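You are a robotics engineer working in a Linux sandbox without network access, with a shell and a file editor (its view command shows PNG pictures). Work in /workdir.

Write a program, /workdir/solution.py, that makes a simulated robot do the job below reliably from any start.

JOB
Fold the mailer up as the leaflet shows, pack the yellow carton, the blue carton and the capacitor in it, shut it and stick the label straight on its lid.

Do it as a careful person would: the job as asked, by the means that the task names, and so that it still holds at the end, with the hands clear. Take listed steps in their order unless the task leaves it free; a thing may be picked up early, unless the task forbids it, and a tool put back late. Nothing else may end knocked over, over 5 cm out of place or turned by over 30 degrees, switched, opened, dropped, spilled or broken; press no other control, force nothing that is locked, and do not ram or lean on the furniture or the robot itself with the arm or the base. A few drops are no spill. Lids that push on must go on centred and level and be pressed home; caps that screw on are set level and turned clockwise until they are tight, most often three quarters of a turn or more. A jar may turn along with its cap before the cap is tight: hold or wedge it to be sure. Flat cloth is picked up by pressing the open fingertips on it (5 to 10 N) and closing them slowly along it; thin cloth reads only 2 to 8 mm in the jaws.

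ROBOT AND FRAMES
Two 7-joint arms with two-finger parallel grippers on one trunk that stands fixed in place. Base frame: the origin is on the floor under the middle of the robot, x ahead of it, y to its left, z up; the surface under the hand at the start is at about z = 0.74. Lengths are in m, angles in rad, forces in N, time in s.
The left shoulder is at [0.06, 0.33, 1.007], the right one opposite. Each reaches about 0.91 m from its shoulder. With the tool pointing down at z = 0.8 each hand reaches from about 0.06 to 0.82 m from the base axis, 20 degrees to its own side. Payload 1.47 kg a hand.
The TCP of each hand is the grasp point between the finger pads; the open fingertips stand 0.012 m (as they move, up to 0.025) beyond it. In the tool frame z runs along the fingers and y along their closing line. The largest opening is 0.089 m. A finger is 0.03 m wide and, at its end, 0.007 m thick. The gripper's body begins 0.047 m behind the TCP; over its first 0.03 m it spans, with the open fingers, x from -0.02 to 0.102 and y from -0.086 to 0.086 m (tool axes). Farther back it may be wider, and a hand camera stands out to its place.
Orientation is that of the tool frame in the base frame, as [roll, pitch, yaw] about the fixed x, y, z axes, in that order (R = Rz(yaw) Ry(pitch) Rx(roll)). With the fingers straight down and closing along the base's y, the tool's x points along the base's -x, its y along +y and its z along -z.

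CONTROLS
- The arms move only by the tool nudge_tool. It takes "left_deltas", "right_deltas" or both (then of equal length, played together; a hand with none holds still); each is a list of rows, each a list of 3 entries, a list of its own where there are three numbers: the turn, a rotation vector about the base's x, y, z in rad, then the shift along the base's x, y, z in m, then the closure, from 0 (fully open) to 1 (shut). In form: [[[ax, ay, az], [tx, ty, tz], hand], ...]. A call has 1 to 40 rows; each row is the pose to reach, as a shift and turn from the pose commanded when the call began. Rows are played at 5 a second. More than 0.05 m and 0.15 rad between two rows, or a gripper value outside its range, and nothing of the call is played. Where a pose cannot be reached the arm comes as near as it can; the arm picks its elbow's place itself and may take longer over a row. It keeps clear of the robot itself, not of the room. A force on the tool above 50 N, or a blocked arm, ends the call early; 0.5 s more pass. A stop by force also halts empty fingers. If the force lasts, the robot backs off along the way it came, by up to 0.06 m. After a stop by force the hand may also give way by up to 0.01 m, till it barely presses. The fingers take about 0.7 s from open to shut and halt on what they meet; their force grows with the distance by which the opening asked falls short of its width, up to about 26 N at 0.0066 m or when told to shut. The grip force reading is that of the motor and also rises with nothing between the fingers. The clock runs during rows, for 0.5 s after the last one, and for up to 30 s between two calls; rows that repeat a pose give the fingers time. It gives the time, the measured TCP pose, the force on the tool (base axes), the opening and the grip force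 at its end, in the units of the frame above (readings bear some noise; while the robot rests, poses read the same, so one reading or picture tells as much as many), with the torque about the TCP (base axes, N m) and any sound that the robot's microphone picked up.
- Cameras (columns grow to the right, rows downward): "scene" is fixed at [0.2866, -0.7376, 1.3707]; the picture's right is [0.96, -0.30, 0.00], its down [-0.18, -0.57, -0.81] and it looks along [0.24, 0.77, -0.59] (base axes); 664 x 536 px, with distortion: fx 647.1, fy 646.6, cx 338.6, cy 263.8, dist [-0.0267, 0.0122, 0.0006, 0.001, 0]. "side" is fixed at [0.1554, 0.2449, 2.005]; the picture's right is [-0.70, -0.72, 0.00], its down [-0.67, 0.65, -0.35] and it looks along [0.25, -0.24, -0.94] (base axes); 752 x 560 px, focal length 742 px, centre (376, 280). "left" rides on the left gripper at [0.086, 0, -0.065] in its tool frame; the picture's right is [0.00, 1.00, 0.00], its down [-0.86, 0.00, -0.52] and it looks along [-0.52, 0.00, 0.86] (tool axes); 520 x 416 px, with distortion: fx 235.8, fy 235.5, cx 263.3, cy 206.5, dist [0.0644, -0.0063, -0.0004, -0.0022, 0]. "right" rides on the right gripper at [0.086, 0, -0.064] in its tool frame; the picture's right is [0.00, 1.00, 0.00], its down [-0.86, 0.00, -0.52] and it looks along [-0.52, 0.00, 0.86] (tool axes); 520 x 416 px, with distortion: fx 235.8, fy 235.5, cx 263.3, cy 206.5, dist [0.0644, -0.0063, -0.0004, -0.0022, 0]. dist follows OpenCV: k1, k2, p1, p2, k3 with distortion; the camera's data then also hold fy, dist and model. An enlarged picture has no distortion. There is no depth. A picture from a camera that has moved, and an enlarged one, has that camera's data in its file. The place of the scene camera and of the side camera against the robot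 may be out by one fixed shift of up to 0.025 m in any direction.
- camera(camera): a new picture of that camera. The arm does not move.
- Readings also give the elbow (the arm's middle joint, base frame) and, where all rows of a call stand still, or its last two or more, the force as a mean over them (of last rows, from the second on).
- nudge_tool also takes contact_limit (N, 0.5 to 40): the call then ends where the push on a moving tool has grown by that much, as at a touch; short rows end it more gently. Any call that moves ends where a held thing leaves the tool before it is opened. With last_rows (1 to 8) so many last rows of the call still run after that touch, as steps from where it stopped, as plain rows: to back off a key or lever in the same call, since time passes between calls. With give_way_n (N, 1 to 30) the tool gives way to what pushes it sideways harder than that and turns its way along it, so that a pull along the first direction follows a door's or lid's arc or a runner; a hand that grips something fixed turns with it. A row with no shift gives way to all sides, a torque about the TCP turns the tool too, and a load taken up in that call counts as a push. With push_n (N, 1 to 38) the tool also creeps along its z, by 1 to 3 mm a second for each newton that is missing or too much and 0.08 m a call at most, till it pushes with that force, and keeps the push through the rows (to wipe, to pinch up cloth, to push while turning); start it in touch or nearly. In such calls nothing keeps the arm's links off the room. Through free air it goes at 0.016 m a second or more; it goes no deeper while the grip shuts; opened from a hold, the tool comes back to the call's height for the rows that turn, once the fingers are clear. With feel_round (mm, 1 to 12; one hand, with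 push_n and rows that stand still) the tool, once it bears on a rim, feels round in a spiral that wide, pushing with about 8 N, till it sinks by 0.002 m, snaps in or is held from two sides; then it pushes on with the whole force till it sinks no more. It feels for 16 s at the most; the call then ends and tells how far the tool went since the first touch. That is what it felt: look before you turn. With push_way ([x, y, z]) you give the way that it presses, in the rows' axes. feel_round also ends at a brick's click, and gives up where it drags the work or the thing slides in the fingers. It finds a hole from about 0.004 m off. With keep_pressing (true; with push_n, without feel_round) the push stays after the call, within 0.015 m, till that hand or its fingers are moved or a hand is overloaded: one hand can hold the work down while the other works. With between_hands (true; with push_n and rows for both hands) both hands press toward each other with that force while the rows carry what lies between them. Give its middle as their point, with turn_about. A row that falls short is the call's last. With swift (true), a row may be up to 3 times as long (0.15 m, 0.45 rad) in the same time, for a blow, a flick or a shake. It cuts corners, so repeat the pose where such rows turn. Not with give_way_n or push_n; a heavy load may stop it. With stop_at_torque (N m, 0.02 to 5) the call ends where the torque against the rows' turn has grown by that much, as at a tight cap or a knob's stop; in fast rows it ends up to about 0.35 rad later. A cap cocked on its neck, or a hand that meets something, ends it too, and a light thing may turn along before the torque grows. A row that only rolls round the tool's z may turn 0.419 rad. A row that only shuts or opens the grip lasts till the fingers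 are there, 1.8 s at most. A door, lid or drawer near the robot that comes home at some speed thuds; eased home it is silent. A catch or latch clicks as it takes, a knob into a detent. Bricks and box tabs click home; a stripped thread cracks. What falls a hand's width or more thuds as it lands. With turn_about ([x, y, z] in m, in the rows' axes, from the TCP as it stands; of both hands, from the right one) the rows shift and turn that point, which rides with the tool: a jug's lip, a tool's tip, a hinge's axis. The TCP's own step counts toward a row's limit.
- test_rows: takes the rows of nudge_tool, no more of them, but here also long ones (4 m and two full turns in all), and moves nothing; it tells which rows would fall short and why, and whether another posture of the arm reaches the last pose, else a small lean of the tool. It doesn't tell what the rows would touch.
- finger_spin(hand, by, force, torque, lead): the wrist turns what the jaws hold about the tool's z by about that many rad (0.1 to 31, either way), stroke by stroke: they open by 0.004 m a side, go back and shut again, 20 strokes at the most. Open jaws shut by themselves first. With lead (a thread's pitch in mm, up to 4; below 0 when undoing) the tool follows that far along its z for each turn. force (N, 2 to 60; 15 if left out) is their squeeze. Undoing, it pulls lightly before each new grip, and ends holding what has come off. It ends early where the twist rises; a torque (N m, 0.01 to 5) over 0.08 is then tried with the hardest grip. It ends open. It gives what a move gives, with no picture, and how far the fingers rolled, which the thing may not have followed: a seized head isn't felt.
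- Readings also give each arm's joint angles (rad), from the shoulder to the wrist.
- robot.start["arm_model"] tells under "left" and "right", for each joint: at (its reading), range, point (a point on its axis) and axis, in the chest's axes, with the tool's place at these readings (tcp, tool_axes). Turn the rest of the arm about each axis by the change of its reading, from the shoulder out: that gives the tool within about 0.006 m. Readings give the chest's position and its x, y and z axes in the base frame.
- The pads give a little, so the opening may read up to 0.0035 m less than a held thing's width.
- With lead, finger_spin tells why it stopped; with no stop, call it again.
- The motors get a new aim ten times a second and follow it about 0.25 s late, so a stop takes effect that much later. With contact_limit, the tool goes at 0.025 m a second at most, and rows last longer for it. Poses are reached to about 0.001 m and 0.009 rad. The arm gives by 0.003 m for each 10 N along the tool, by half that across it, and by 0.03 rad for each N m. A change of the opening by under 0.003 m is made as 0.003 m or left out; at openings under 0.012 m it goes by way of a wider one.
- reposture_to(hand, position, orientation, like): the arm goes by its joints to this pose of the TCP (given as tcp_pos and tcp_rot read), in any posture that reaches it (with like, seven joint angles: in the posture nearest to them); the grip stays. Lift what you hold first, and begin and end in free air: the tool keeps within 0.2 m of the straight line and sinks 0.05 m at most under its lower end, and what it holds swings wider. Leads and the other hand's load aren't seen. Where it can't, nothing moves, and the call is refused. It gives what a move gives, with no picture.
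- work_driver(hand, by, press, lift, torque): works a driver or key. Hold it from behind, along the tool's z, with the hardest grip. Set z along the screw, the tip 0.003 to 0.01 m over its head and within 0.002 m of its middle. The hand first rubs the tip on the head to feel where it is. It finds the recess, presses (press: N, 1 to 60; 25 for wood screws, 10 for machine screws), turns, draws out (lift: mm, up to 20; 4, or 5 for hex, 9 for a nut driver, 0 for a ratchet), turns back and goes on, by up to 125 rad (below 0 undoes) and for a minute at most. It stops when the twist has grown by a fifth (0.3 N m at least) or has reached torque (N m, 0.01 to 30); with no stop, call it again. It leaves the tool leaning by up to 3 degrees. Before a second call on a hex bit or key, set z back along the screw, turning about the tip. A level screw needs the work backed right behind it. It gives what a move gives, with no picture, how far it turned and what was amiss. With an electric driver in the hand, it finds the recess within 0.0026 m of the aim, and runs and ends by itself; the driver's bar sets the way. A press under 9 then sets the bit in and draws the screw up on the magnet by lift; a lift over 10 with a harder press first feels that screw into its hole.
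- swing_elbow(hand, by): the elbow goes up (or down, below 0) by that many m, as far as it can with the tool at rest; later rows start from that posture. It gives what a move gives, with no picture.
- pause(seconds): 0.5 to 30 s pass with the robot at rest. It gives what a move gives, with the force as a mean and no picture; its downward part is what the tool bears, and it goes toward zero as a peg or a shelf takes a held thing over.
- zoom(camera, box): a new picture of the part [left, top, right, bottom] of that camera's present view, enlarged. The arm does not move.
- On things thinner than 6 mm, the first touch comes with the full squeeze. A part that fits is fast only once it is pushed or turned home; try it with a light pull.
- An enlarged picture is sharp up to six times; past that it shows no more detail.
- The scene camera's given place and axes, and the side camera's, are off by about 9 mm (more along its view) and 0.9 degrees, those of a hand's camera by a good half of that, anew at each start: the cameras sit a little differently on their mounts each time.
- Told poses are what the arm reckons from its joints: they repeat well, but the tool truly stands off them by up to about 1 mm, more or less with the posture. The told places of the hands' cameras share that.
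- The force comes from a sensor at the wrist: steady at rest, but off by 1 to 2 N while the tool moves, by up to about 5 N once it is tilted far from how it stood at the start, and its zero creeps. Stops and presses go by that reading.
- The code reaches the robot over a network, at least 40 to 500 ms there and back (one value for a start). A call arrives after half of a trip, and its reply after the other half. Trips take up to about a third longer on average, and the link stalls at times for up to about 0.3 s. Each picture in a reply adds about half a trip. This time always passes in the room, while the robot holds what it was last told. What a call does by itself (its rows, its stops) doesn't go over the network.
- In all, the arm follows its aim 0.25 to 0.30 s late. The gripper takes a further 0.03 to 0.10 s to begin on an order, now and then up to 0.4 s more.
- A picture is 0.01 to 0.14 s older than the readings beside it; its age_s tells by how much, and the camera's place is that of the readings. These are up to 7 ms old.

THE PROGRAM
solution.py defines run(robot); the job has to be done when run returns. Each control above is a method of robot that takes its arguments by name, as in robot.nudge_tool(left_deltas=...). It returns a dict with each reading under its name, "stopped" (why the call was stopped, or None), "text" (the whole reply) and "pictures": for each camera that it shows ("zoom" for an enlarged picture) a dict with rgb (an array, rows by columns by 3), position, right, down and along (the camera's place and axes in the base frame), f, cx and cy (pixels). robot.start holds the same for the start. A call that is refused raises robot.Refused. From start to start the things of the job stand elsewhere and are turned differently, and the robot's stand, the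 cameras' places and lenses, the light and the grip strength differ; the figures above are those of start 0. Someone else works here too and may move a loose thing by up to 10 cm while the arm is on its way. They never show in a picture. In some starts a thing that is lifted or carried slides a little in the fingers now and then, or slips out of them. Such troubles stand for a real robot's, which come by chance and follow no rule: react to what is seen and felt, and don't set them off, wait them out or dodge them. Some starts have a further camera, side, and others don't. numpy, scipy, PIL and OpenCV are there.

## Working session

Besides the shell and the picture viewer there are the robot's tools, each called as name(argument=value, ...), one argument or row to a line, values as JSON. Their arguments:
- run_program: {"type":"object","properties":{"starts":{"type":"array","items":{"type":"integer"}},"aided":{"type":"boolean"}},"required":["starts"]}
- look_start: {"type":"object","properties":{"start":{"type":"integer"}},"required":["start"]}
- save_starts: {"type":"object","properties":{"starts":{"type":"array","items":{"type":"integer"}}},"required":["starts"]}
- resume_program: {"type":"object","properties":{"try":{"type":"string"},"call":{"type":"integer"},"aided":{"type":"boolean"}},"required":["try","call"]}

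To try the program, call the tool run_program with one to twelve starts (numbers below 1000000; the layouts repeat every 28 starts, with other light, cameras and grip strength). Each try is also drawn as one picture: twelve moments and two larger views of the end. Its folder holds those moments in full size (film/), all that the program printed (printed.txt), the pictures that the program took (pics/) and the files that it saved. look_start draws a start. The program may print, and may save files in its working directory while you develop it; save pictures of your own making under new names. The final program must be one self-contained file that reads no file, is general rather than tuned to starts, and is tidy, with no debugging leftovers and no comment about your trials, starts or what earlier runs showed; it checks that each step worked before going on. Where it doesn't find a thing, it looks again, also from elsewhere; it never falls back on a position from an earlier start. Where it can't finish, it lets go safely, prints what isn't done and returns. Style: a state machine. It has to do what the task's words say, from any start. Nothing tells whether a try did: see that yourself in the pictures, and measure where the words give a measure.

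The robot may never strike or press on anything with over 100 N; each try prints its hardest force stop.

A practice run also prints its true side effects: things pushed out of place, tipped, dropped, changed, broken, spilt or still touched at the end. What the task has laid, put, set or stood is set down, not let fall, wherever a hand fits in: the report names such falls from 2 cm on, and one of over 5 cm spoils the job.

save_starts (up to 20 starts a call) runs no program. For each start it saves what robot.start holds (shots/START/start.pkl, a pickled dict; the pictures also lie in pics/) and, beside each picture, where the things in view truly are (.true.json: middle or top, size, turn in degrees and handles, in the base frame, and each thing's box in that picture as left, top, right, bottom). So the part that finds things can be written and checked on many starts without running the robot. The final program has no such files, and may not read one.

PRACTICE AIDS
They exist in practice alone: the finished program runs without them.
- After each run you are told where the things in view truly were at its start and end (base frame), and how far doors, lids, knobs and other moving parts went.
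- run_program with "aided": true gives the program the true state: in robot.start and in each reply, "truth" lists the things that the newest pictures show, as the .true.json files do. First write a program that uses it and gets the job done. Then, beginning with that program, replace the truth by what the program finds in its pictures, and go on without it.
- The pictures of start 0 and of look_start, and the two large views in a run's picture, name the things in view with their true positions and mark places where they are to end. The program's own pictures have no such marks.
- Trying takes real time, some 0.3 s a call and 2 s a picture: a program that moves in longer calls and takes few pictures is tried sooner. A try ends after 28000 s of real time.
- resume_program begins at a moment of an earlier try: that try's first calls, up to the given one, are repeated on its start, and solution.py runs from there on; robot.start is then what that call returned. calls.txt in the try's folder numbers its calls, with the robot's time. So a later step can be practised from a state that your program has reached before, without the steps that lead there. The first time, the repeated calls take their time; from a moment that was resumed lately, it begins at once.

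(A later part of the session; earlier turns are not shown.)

View /workdir/v/a.png

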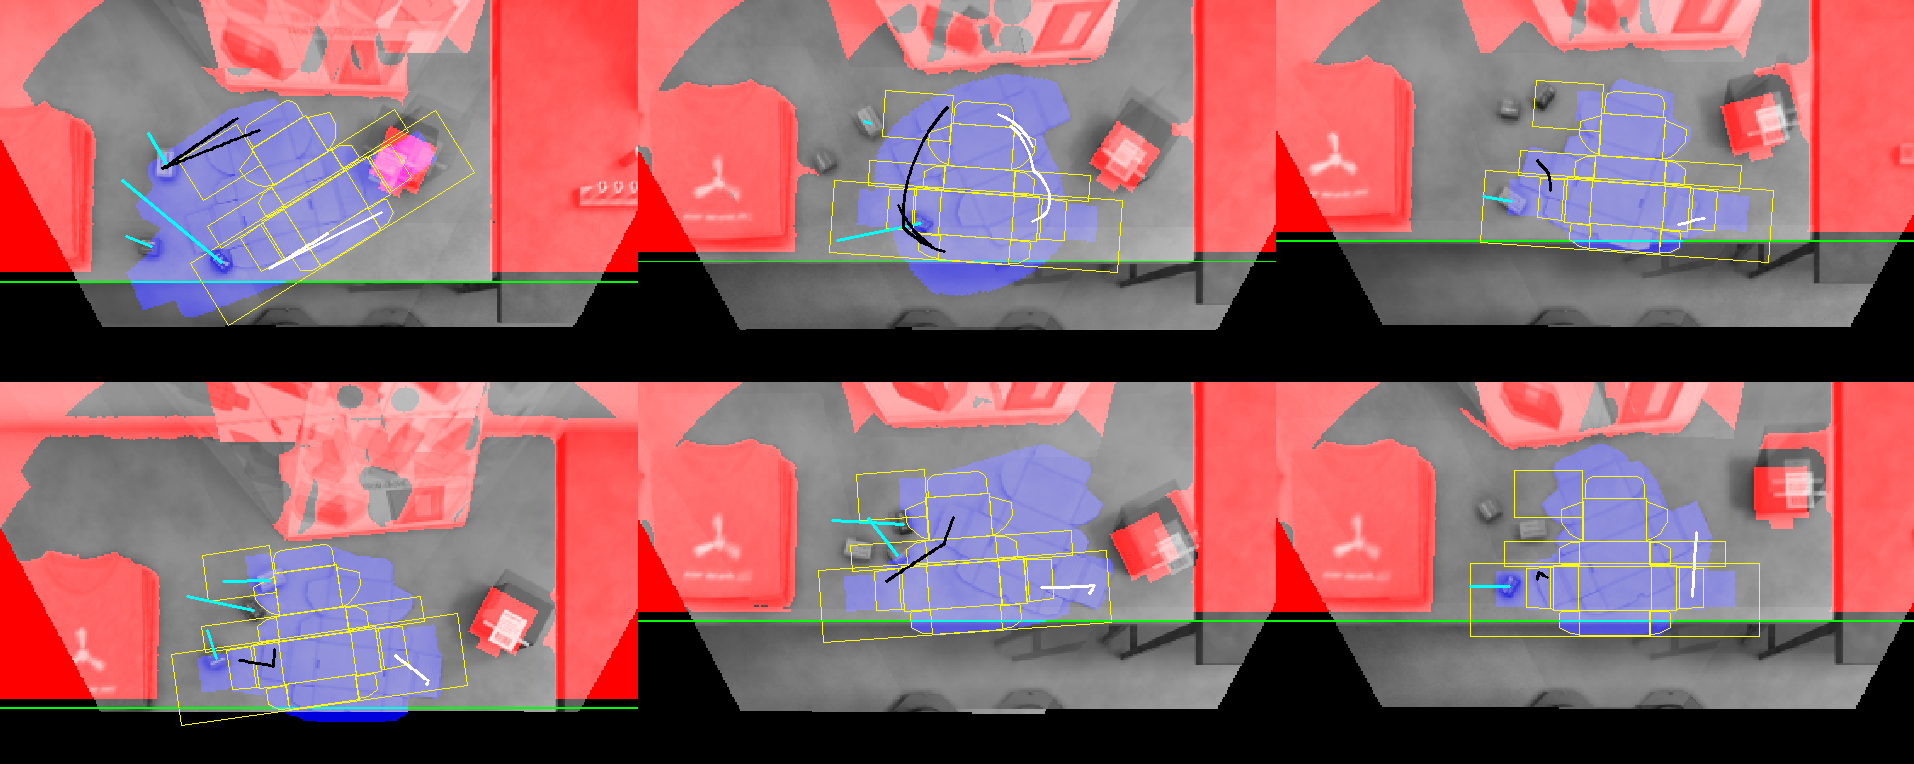

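```bash
cd /workdir; ls dev; wc -l dev/*.py; cat dev/motion.py
```

```text
dbg.py
exp_back.py
exp_ears.py
exp_label.py
exp_lid.py
exp_walls.py
kin.py
lg.sh
lib0.py
lib1.py
mk.sh
model.py
mont.py
motion.py
pics.py
plan.py
show.sh
steps.py
vis.py
vision.py
    89 dev/dbg.py
   474 dev/exp_back.py
   422 dev/exp_ears.py
   556 dev/exp_label.py
   558 dev/exp_lid.py
   418 dev/exp_walls.py
    37 dev/kin.py
    33 dev/lib0.py
   108 dev/lib1.py
   101 dev/model.py
    14 dev/mont.py
   255 dev/motion.py
     7 dev/pics.py
   169 dev/plan.py
   187 dev/steps.py
    18 dev/vis.py
   344 dev/vision.py
  3790 total
import re

import cv2
import numpy as np
from scipy.spatial.transform import Rotation

# Lengths are in mm and angles in degrees; metres and radians appear only at the robot's interface.
HANDS = ('left', 'right')
SIDES = {'left': -1, 'right': 1}
OTHER = {'left': 'right', 'right': 'left'}
TABLE_Z = 740.0
FULL_GAP = 89.0
UP = np.array([0.0, 0.0, 1.0])


def sin(a):
    return np.sin(np.radians(a))


def cos(a):
    return np.cos(np.radians(a))


def wrap(a):
    return (a + 180.0) % 360.0 - 180.0


def unit(v):
    v = np.asarray(v, float)
    return v / np.linalg.norm(v)


def turn(vector):
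    """Rotation matrix of a rotation vector in degrees."""
    return cv2.Rodrigues(np.radians(np.asarray(vector, float)))[0]


def yaw_matrix(a):
    return np.array([[cos(a), -sin(a), 0.0], [sin(a), cos(a), 0.0], [0.0, 0.0, 1.0]])


def tip_reach(gap):
    """How far the fingertips stand beyond the TCP at this opening."""
    return np.sqrt(55.0 ** 2 - (gap / 2 - 9.0) ** 2) - 29.9


def spin_and_lean(axes, near):
    """Splits a hand's orientation into its lean and the spin that lies closest to `near`."""
    back = -axes[:, 2]
    lean = back[:2] / max(np.hypot(*back[:2]), 1e-9) * np.degrees(np.arccos(np.clip(back[2], -1, 1)))
    level = turn([lean[1], -lean[0], 0]) @ axes
    return near + wrap(np.degrees(np.arctan2(level[1, 0], level[0, 0])) - near), lean


class Pose:
    """A hand's pose: where its working point is, how it is turned and how far it is open.

    spin is the bearing of the hand's camera and is not wrapped, so that it also tells which way
    round the wrist has to roll. lean is the tilt of the hand's body, as a horizontal vector.
    point is the working point in tool axes, from the middle between the fingertips.
    """

    def __init__(self, at, spin, lean=(0, 0), gap=0.0, point=(0, 0, 0)):
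        self.at = np.array(at, float)
        self.spin = float(spin)
        self.lean = np.array(lean, float)
        self.gap = float(gap)
        self.point = np.array(point, float)

    @property
    def axes(self):
        return turn([-self.lean[1], self.lean[0], 0]) @ yaw_matrix(self.spin) @ np.diag([1.0, -1.0, -1.0])

    @property
    def tcp(self):
        return self.at - self.axes @ (self.point + UP * tip_reach(self.gap))

    def but(self, **changes):
        return Pose(**{**vars(self), **changes})

    def moved(self, shift):
        return self.but(at=self.at + shift)

    def about(self, point):
        """The same pose, described by another working point."""
        return self.but(at=self.at + self.axes @ (np.asarray(point) - self.point), point=point)

    def turned(self, vector, centre):
        """The pose swung by a rotation vector round a point."""
        spin, lean = spin_and_lean(turn(vector) @ self.axes, self.spin)
        return self.but(at=centre + turn(vector) @ (self.at - centre), spin=spin, lean=lean)

    def toward(self, other, share):
        return Pose(**{k: v + (getattr(other, k) - v) * share for k, v in vars(self).items()})


class Frame:
    """A frame that lies on the table."""

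    def __init__(self, x, y, yaw, z=TABLE_Z):
        self.origin = np.array([x, y, z], float)
        self.yaw = float(yaw)
        self.axes = yaw_matrix(yaw)

    def world(self, p):
        return self.origin + np.asarray(p, float) @ self.axes.T

    def local(self, p):
        return (np.asarray(p, float) - self.origin) @ self.axes

    def pose(self, at, spin, lean=(0, 0), gap=0.0, point=(0, 0, 0)):
        return Pose(self.world(at), spin + self.yaw, self.axes[:2, :2] @ lean, gap, point)


class Setback(Exception):
    """A step has not gone as it should."""


def shoulder(hand):
    return np.array([60.0, -330.0 * SIDES[hand], 1007.0])


def heading(hand, point):
    way = point - shoulder(hand)
    return np.degrees(np.arctan2(way[..., 1], way[..., 0]))


def overreach(hand, tip, pointing):
    """By how much a fingertip's place and direction lie beyond what the arm reaches with ease."""
    wrist = tip - 271 * pointing - shoulder(hand)
    along = (wrist * pointing).sum(-1)
    across = np.sqrt(np.maximum((wrist ** 2).sum(-1) - along ** 2, 0))
    return np.maximum(np.hypot(along, across - 76) - 622, 0)


def easy_spin(hand, spin, at, limit=150.0):
    """The spin nearest to this one that keeps the wrist's roll away from its stops."""
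    middle = heading(hand, at)
    return float(np.clip(spin, middle - limit, middle + limit))


class Arms:
    """Moves the two hands through lists of poses and keeps the latest readings."""

    def __init__(self, robot):
        self.robot = robot
        self.reply = robot.start
        self.aim, self.bearing = {}, {}
        for hand in HANDS:
            self.aim[hand] = self.measured(hand)

    def gap(self, hand):
        return 1000 * self.reply[hand + '_finger_gap']

    def force(self, hand):
        return np.array(self.reply.get(hand + '_mean force', self.reply[hand + '_force']))

    def measured(self, hand):
        axes = Rotation.from_euler('xyz', self.reply[hand + '_tcp_rot']).as_matrix()
        tcp = 1000 * np.array(self.reply[hand + '_tcp_pos'])
        near = heading(hand, tcp) - SIDES[hand] * np.degrees(self.reply[hand + '_joint angles'][6])
        gap = np.clip(self.gap(hand), 0, FULL_GAP)
        return Pose(tcp + axes[:, 2] * tip_reach(gap), *spin_and_lean(axes, near), gap)

    def resync(self, hand):
        """Take the measured pose as the commanded one, keeping the opening that was asked for."""
        old, now = self.aim[hand], self.measured(hand)
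        tip = now.tcp + now.axes[:, 2] * tip_reach(old.gap)
        self.aim[hand] = now.but(at=tip, gap=old.gap).about(old.point)

    def reposture(self, hand, pose):
        """Go to a pose in the arm's usual posture, elbow up."""
        try:
            self.reply = self.robot.reposture_to(
                hand=hand, position=(pose.tcp / 1000).tolist(), like=[0.8, -0.45, -0.3, 2.05, -0.15, 1.5, -2.6],
                orientation=Rotation.from_matrix(pose.axes).as_euler('xyz').tolist())
        except self.robot.Refused:
            return
        self.resync(hand)

    def rows(self, paths, step, swing):
        here = {hand: self.aim[hand] for hand in paths}
        rows = {hand: [] for hand in paths}
        for k in range(max(map(len, paths.values()))):
            goal = {hand: path[min(k, len(path) - 1)] for hand, path in paths.items()}
            count = 1
            for hand, b in goal.items():
                a = here[hand] = here[hand].about(b.point)
                angle = abs(b.spin - a.spin) + np.linalg.norm(b.lean - a.lean)
                way = np.linalg.norm(b.at - a.at) + np.radians(angle) * np.linalg.norm(b.tcp - b.at)
                only_rolls = np.linalg.norm(b.tcp - a.tcp) + np.linalg.norm(b.lean - a.lean) < 1e-3
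                count = max(count, abs(b.spin - a.spin) / 23 if only_rolls else max(way / step, angle / swing))
            count = int(np.ceil(count - 1e-6))
            for hand, b in goal.items():
                rows[hand] += [here[hand].toward(b, (i + 1) / count) for i in range(count)]
            here = goal
        return rows

    def deltas(self, hand, poses):
        start = self.aim[hand]
        return [[Rotation.from_matrix(p.axes @ start.axes.T).as_rotvec().tolist(),
                 ((p.tcp - start.tcp) / 1000).tolist(), float(np.clip(1 - p.gap / FULL_GAP, 0, 1))] for p in poses]

    def attempt(self, paths, step=36.0, swing=8.0, dwell=1, **options):
        """Play a pose or a list of poses for each hand named. Gives the reason of a stop and the rows left."""
        paths = {hand: path if isinstance(path, list) else [path] for hand, path in paths.items()}
        rows = {hand: r + r[-1:] * dwell for hand, r in self.rows(paths, step, swing).items()}
        for k in range(0, max(map(len, rows.values())), 40):
            part = {hand: r[k:k + 40] for hand, r in rows.items()}
            self.reply = self.robot.nudge_tool(**{h + '_deltas': self.deltas(h, r) for h, r in part.items()}, **options)
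            self.aim.update({hand: r[-1] for hand, r in part.items()})
            stop = self.reply['stopped']
            if stop:
                row = re.search(r'row (\d+)', stop)
                done = k + (int(row.group(1)) - 1 if row else 0)
                for hand in HANDS:
                    if hand in rows:
                        self.aim[hand] = rows[hand][done]
                    self.resync(hand)
                return stop, {hand: r[done:] for hand, r in rows.items()}
        return None, {}

    def move(self, paths, carrying=False, **options):
        """Like attempt, but a stop is a setback. Card that merely slips off an empty hand is none."""
        for _ in range(5):
            stop, paths = self.attempt(paths, **options)
            if not stop:
                return
            if carrying or 'left the tool' not in stop:
                break
            for hand, (_, force) in list(self.bearing.items()):
                if hand not in paths:
                    self.bear(hand, force)
        self.bearing.clear()
        raise Setback(stop)

    def can_reach(self, hand, poses):
        return 'short' not in self.robot.test_rows(**{hand + '_deltas': self.deltas(hand, poses)})['text']

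    def bear(self, hand, force):
        """Press straight down and keep pressing. The shift makes up for the arm's sideways give."""
        shift = unit((shoulder(hand) - self.aim[hand].at) * [1, 1, 0]) * 0.3 * force
        self.move({hand: self.aim[hand].moved(shift)}, step=1.2, dwell=6,
                  push_n=force, push_way=[0, 0, -1], keep_pressing=True)
        self.bearing[hand] = shift, force

    def ease(self, hand):
        """Take the pressure off without dragging what lies under the hand."""
        if hand in self.bearing:
            shift, force = self.bearing.pop(hand)
            self.move({hand: self.aim[hand].moved(UP * 0.65 * force - shift)}, step=6)
            self.resync(hand)

    def wait(self, seconds):
        self.reply = self.robot.pause(seconds=seconds)
```

```bash
cd /workdir; cat dev/model.py; cat dev/plan.py
```

```text
# ---------------------------------------------------------------- the mailer
# Its frame: u along the base's long side, v from the front wall to the lid, z up.
CARD = 3.0
HALF_U, HALF_V, WALL = 85.8, 51.6, 59.0
EAR_U, WING_U, LID, TUCK = 82.4, 74.7, 99.8, 52.6


def both_halves(half):
    return half + [(-u, v) for u, v in reversed(half)]


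def make_panels():
    """name: (parent, a point of the crease, the way the panel lies from it, its flat outline)"""
    ear = [(82.4, 54.6), (125.6, 54.7), (129.9, 58.9), (129.9, 92.7), (105.3, 107.0), (82.4, 108.5)]
    wing = [(74.7, 112.8), (82.0, 113.9), (92.8, 118.3), (106.6, 129.8), (117.6, 144.2), (124.8, 155.7),
            (125.0, 186.0), (74.7, 204.0)]
    tuck = [(70.1, 210.2), (70.1, 242.6), (67.6, 250.6), (64.1, 256.2), (57.0, 261.0), (49.9, 262.8)]
    panels = {
        'base': (None, (0, 0), (0, 1), both_halves([(85.8, -51.6), (85.8, 51.6)])),
        'front': ('base', (0, -51.6), (0, -1), both_halves([(83.0, -110.6), (83.0, -51.6)])),
        'back': ('base', (0, 51.6), (0, 1), both_halves([(83.0, 51.6), (83.0, 110.4)])),
        'lid': ('back', (0, 110.4), (0, 1), both_halves([(75.3, 110.4), (75.3, 210.2)])),
        'tuck': ('lid', (0, 210.2), (0, 1), both_halves(tuck))}
    for side, s in SIDES.items():
        for name, parent, u, outline in (
                ('front ear', 'front', EAR_U, [(a, -b) for a, b in ear]),
                ('back ear', 'back', EAR_U, ear),
                ('wing', 'lid', WING_U, wing),
                ('outer', 'base', HALF_U, [(85.8, -53.1), (144.9, -53.1), (144.9, 53.1), (85.8, 53.1)]),
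                ('top', side + ' outer', 144.9, [(144.9, -49.1), (151.4, -48.8), (151.4, 48.8), (144.9, 49.1)]),
                ('inner', side + ' top', 151.4, [(151.4, -48.8), (208.9, -46.0), (208.9, 46.0), (151.4, 48.8)])):
            panels[f'{side} {name}'] = (parent, (s * u, 0), (s, 0), [(s * a, b) for a, b in outline])
    return panels


def prism(outline, height):
    return np.array([(u, v, z) for z in (0.0, height) for u, v in outline])


def rectangle(length, width, u=0.0, v=0.0):
    return [(u + a * length / 2, v + b * width / 2) for a, b in ((1, 1), (-1, 1), (-1, -1), (1, -1))]


PANELS = make_panels()
SLABS = {name: prism(panel[3], CARD) for name, panel in PANELS.items()}


def panel_placements(angles):
    """For each panel, the turn and shift that take its points from the flat blank to these folds."""
    placed = {'base': (np.eye(3), np.zeros(3))}
    for name, (parent, crease, way, _) in PANELS.items():
        if parent:
            crease = np.array([*crease, CARD / 2])
            fold = turn(angles.get(name, 0.0) * np.array([way[1], -way[0], 0.0]))
            axes, shift = placed[parent]
            placed[name] = axes @ fold, shift + axes @ (crease - fold @ crease)
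    return placed


class Mailer:
    """Where the mailer lies and how far each of its creases is folded."""

    def __init__(self, frame, angles=()):
        self.frame = frame
        self.angles = {name: 0.0 for name in PANELS if name != 'base'}
        self.angles.update(angles)

    def folded(self, changes):
        return Mailer(self.frame, {**self.angles, **changes})

    def place(self, panel, flat):
        """A point of the flat blank, in the mailer's frame as it is folded now."""
        axes, shift = panel_placements(self.angles)[panel]
        return np.asarray(flat, float) @ axes.T + shift

    def inward(self, panel):
        """The way a panel moves when it is folded further."""
        return panel_placements(self.angles)[panel][0][:, 2]

    def solids(self):
        return [self.frame.world(SLABS[name] @ axes.T + shift)
                for name, (axes, shift) in panel_placements(self.angles).items()]


# ---------------------------------------------------------------- the other things
ITEMS = {'yellow carton': (58.0, 36.0, 18.0), 'blue carton': (40.0, 40.0, 17.0), 'capacitor': (47.0, 30.0, 19.0)}
LABEL, LABEL_HEIGHT = rectangle(50.0, 68.0), 75.5
FEEDER = rectangle(120.0, 118.0, 0.0, 48.0)
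PACK_LEAN = 10.0


class Item:
    """A cuboid; its size is the extent along its frame's axes."""

    def __init__(self, frame, size):
        self.frame, self.size = frame, size

    def solids(self):
        return [self.frame.world(prism(rectangle(*self.size[:2]), self.size[2]))]


# ---------------------------------------------------------------- room on the table
MIDDLE = np.array([0.0, 45.0, 0.0])
BLANK = [panel[3] for panel in PANELS.values()]
# Where the hands pass below the top of an item, and below the top of the feeder, while they fold.
LOW_WORK = [rectangle(560, 80), rectangle(70, 70, -100, 225)]
HIGH_WORK = [rectangle(680, 170, 0, -28), rectangle(520, 60, 0, 80), rectangle(160, 110, -155, 222)]
# Points of the blank on which a fingertip can drag it.
HANDLES = np.array([(s * u, v, CARD) for s in (-1, 1) for u, v in
                    ((182, 20), (182, -20), (104, -78), (104, 78), (98, 168), (35, 238), (50, -85))])


def border_points(outlines, spacing=28.0):
    mask = stamp(outlines, 0, 400)
    mask = cv2.morphologyEx(mask, cv2.MORPH_CLOSE, disc(3))
    border = max(cv2.findContours(mask, cv2.RETR_EXTERNAL, cv2.CHAIN_APPROX_NONE)[0], key=len)[:, 0, ::-1]
    corners = cv2.convexHull(np.vstack(outlines).astype(np.float32))[:, 0]
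    return np.vstack([(border[::int(spacing / CELL)] - len(mask) // 2) * CELL, corners])


def spread(places, points):
    """Points of the mailer's frame on the table, for an array of places (x, y, yaw)."""
    c, s = cos(places[..., 2:]), sin(places[..., 2:])
    u, v = np.asarray(points, float)[:, :2].T
    return np.stack([places[..., :1] + c * u - s * v, places[..., 1:2] + s * u + c * v], axis=-1)


def cells_of(outlines, places):
    """The cells of the table's grid that these outlines cover at any of these places."""
    return paint([(points - GRID[0, 0])[:, ::-1] / CELL for outline in outlines
                  for points in spread(np.reshape(places, (-1, 3)), outline)], GRID.shape[:2]) > 0


def distance_to(cells):
    return cv2.distanceTransform((~cells).astype(np.uint8), cv2.DIST_L2, 5) * CELL


def lookup(field, points):
    index = np.clip(np.round((points[..., :2] - GRID[0, 0]) / CELL).astype(int), 0, np.array(field.shape) - 1)
    return field[index[..., 0], index[..., 1]]


def lack(value, wanted):
    return np.maximum(wanted - value, 0)


def footprint(items):
    cells = np.zeros(GRID.shape[:2], bool)
    for item in items:
        cells |= cells_of([rectangle(*item.size[:2])], frame_values(item.frame))
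    return cells


def drag_pose(hand, point, spin):
    """Shut fingertips on a point, leaning toward the shoulder, the camera on the outer side."""
    return Pose(point, spin, -15 * np.array([cos(spin + 90 * SIDES[hand]), sin(spin + 90 * SIDES[hand])]))


class Table:
    """What is known of the free room on the table."""

    def __init__(self, edge, clutter, label):
        self.edge = edge
        feeder = cells_of([FEEDER, LABEL], frame_values(label.frame))
        clutter = clutter & (GRID[..., 0] > edge + 20) & (distance_to(feeder) > 45)
        _, parts, stats, _ = cv2.connectedComponentsWithStats(clutter.astype(np.uint8))
        self.room = distance_to(clutter & (stats[parts, cv2.CC_STAT_AREA] > 250) | feeder)

    def work_place(self, mailer, items):
        """Where to fold: facing the robot, on the table, within reach and with room for the hands."""
        places = np.stack(np.meshgrid(np.arange(self.edge + 60, 640, 8), np.arange(-150, 300, 10),
                                      np.arange(-130, -39, 4)), axis=-1).reshape(-1, 3).astype(float)
        x, y, yaw = places.T
        cost = np.abs(yaw + 90 - 1.2 * np.degrees(np.arctan2(y, x))) * 1.2 + 0.1 * np.abs(y)
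        cost += 0.6 * lack(x, 490) + 0.1 * lack(490, x) + 0.03 * np.hypot(*(places[:, :2] - mailer.frame.origin[:2]).T)
        cost += 3 * lack(lookup(self.room, spread(places, border_points(BLANK + HIGH_WORK))).min(1), 16)
        cost += 50 * (lookup(self.room, spread(places, border_points(BLANK + HIGH_WORK))) == 0).sum(1)
        cost += 3 * lack(spread(places, [(-86, -52), (86, -52), (165, -20)])[..., 0].min(1), self.edge + 20)
        for hand, point, lean in (('left', (-75, 226), (-45, -5)), ('right', (30, 85), (20, 0))):
            tip = np.c_[spread(places, [point])[:, 0], np.full(len(x), TABLE_Z + 15)]
            pointing = Pose(UP, 0, lean).axes[:, 2]
            pointing = np.c_[spread(places * [0, 0, 1], [pointing])[:, 0], np.full(len(x), pointing[2])]
            cost += 3 * overreach(hand, tip, pointing)
        taken = distance_to(stamp(BLANK + LOW_WORK, 0, 400) > 0)
        for item in items:
            way = item.frame.origin[:2] - places[:, :2]
            local = np.c_[way[:, 0] * cos(yaw) + way[:, 1] * sin(yaw), way[:, 1] * cos(yaw) - way[:, 0] * sin(yaw)]
            cost += 5 * (lookup(taken, local + 400 + GRID[0, 0]) < 50)
        return Frame(*places[cost.argmin()])

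    def route(self, start, goal, items):
        """Places through which to drag the blank: to some spot, round on that spot, and on to the goal."""
        first, last = (np.r_[frame.world(MIDDLE)[:2], frame.yaw] for frame in (start, goal))
        spots = np.vstack([(first[:2] + last[:2]) / 2, GRID[::4, ::4].reshape(-1, 2)])
        spots = spots[(spots[:, 0] > self.edge + 90) & (spots[:, 0] < 700) & (lookup(self.room, spots) > 150)]
        outline, share = border_points(BLANK) - MIDDLE[:2], np.linspace(0, 1, 7)[1:, None]
        item_room = distance_to(footprint(items))
        allowed = min(14, lookup(self.room, spread(first, outline)).min())
        best = np.inf, None
        short = wrap(last[2] - first[2])
        for swing in [short] + [short - 360 * np.sign(short)] * int(abs(short) > 120):
            for early, late in ((0.5, 0.5), (0.0, 1.0)):
                a, b = (np.c_[spots, np.full(len(spots), first[2] + k * swing)][:, None] for k in (early, late))
                end = np.r_[last[:2], first[2] + swing]
                turning = np.linspace(0, 1, 2 + int(abs(swing) * (late - early) / 6))[1:, None]
                ways = np.concatenate([first + (a - first) * share, a + (b - a) * turning, b + (end - b) * share], axis=1)
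                points = spread(ways, outline)
                cost = 0.5 * abs(swing) + 10 * late + 0.2 * (np.linalg.norm(spots - first[:2], axis=1)
                                                             + np.linalg.norm(spots - last[:2], axis=1))
                cost += 4 * lack(lookup(self.room, points), allowed).max(2).sum(1) + 50 * (lookup(self.room, points) == 0).sum((1, 2))
                cost += 0.03 * lack(points[..., 0], self.edge - 30).max(2).sum(1)
                cost += 0.3 * lack(lookup(item_room, points), 15).max(2).sum(1)
                if cost.min() < best[0]:
                    best = cost.min(), np.vstack([first, ways[cost.argmin()]])
        way = best[1]
        length = np.r_[0, np.cumsum(np.linalg.norm(np.diff(way, axis=0) * [1, 1, 3], axis=1) + 1e-6)]
        way = np.array([np.interp(np.linspace(0, length[-1], 2 + int(length[-1] / 10)), length, w) for w in way.T]).T
        return np.c_[spread(way, [-MIDDLE])[:, 0], way[:, 2]]

    def stroke(self, route):
        """Poses of both hands that drag the blank along as much of its route as one hold allows."""
        points = spread(route, HANDLES)
        points = np.dstack([points, np.full(points.shape[:2], TABLE_Z + CARD)])
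        usable = {}
        for hand, s in SIDES.items():
            way = heading(hand, points)
            pointing = np.dstack([cos(way) * sin(15), sin(way) * sin(15), np.full(way.shape, -cos(15))])
            camera = points[..., :2] + 90 * np.dstack([cos(way - s * 105), sin(way - s * 105)])
            usable[hand] = ((points[..., 0] > self.edge + 12) & (overreach(hand, points, pointing) == 0)
                            & (lookup(self.room, points - 20 * pointing / sin(15)) > 62)
                            & (lookup(self.room, points) > 25) & (lookup(self.room, camera) > 25))
        apart = points[:, :, None] - points[:, None]
        good = usable['left'][:, :, None] & usable['right'][:, None] & (apart[..., 1] > 150)
        steps = np.cumprod(good, axis=0).sum(0)
        pair = np.unravel_index(np.argmax(steps + np.linalg.norm(apart[0], axis=-1) / 150 * (steps > 1)), steps.shape)
        if steps[pair] < 2:
            raise Setback('the hands find no hold by which to drag the blank')
        tracks = {hand: points[:steps[pair], k] for hand, k in zip(HANDS, pair)}
        return {hand: [drag_pose(hand, p, heading(hand, track.mean(0)) - 90 * SIDES[hand]) for p in track]
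                for hand, track in tracks.items()}

    def parking_place(self, hand, taken, others, near):
        """A free spot for an item, easy to reach and close to `near`."""
        spots = np.dstack([GRID, np.full(GRID.shape[:2], TABLE_Z + 8)])
        cost = np.linalg.norm(GRID - near[:2], axis=2) + 30 * lack(distance_to(taken), 58)
        cost += 20 * lack(self.room, 62) + 20 * lack(GRID[..., 0], self.edge + 45)
        cost += 15 * lack(distance_to(footprint(others)), 62) + 10 * overreach(hand, spots + (spots - shoulder(hand)) * [0.04, 0.04, 0], -UP)
        return spots[np.unravel_index(cost.argmin(), cost.shape)]

    def grasp(self, hand, item, others, tall, for_packing):
        """The cost and pose of the best grasp of an item, and whether it can go into the mailer like that."""
        options, item_room, tall_room = [], distance_to(footprint(others)), distance_to(tall)
        for quarter in range(4):
            width = item.size[1 - quarter % 2]
            middle = heading(hand, item.frame.origin)
            spin = middle + wrap(item.frame.yaw + 90 * quarter - middle)
            for lean in (PACK_LEAN, 20, 0, -20, -38, 35):
                pose = Pose(item.frame.world((0, 0, 5 + 15 * abs(sin(lean)))), spin,
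                            lean * np.array([cos(spin), sin(spin)]), width + 16)
                fingers = pose.at + np.array([(x, y * (width / 2 + 14), 0) for x in (-10, 10) for y in (-1, 1)]) @ pose.axes.T
                body, camera = (pose.at + pose.axes @ p for p in ((0, 0, -100), (86, 0, -95)))
                packable = width <= min(item.size[:2]) + 1 and lean in (PACK_LEAN, 20)
                cost = 0.1 * abs(lean - PACK_LEAN) + 0.02 * abs(spin - middle) + 3 * lack(168, abs(spin - middle))
                cost += 3 * overreach(hand, pose.at, pose.axes[:, 2]) + 4 * lack(lookup(item_room, fingers).min(), 12)
                cost += 3 * lack(lookup(self.room, fingers).min(), 20) + 3 * lack(lookup(tall_room, body), 80)
                cost += 3 * lack(lookup(tall_room, camera), 35) + 2 * lack(lookup(self.room, camera), 25) * (lean > 20)
                options.append((cost + 25 * (for_packing and not packable), pose, packable))
        return min(options, key=lambda option: option[0])
```

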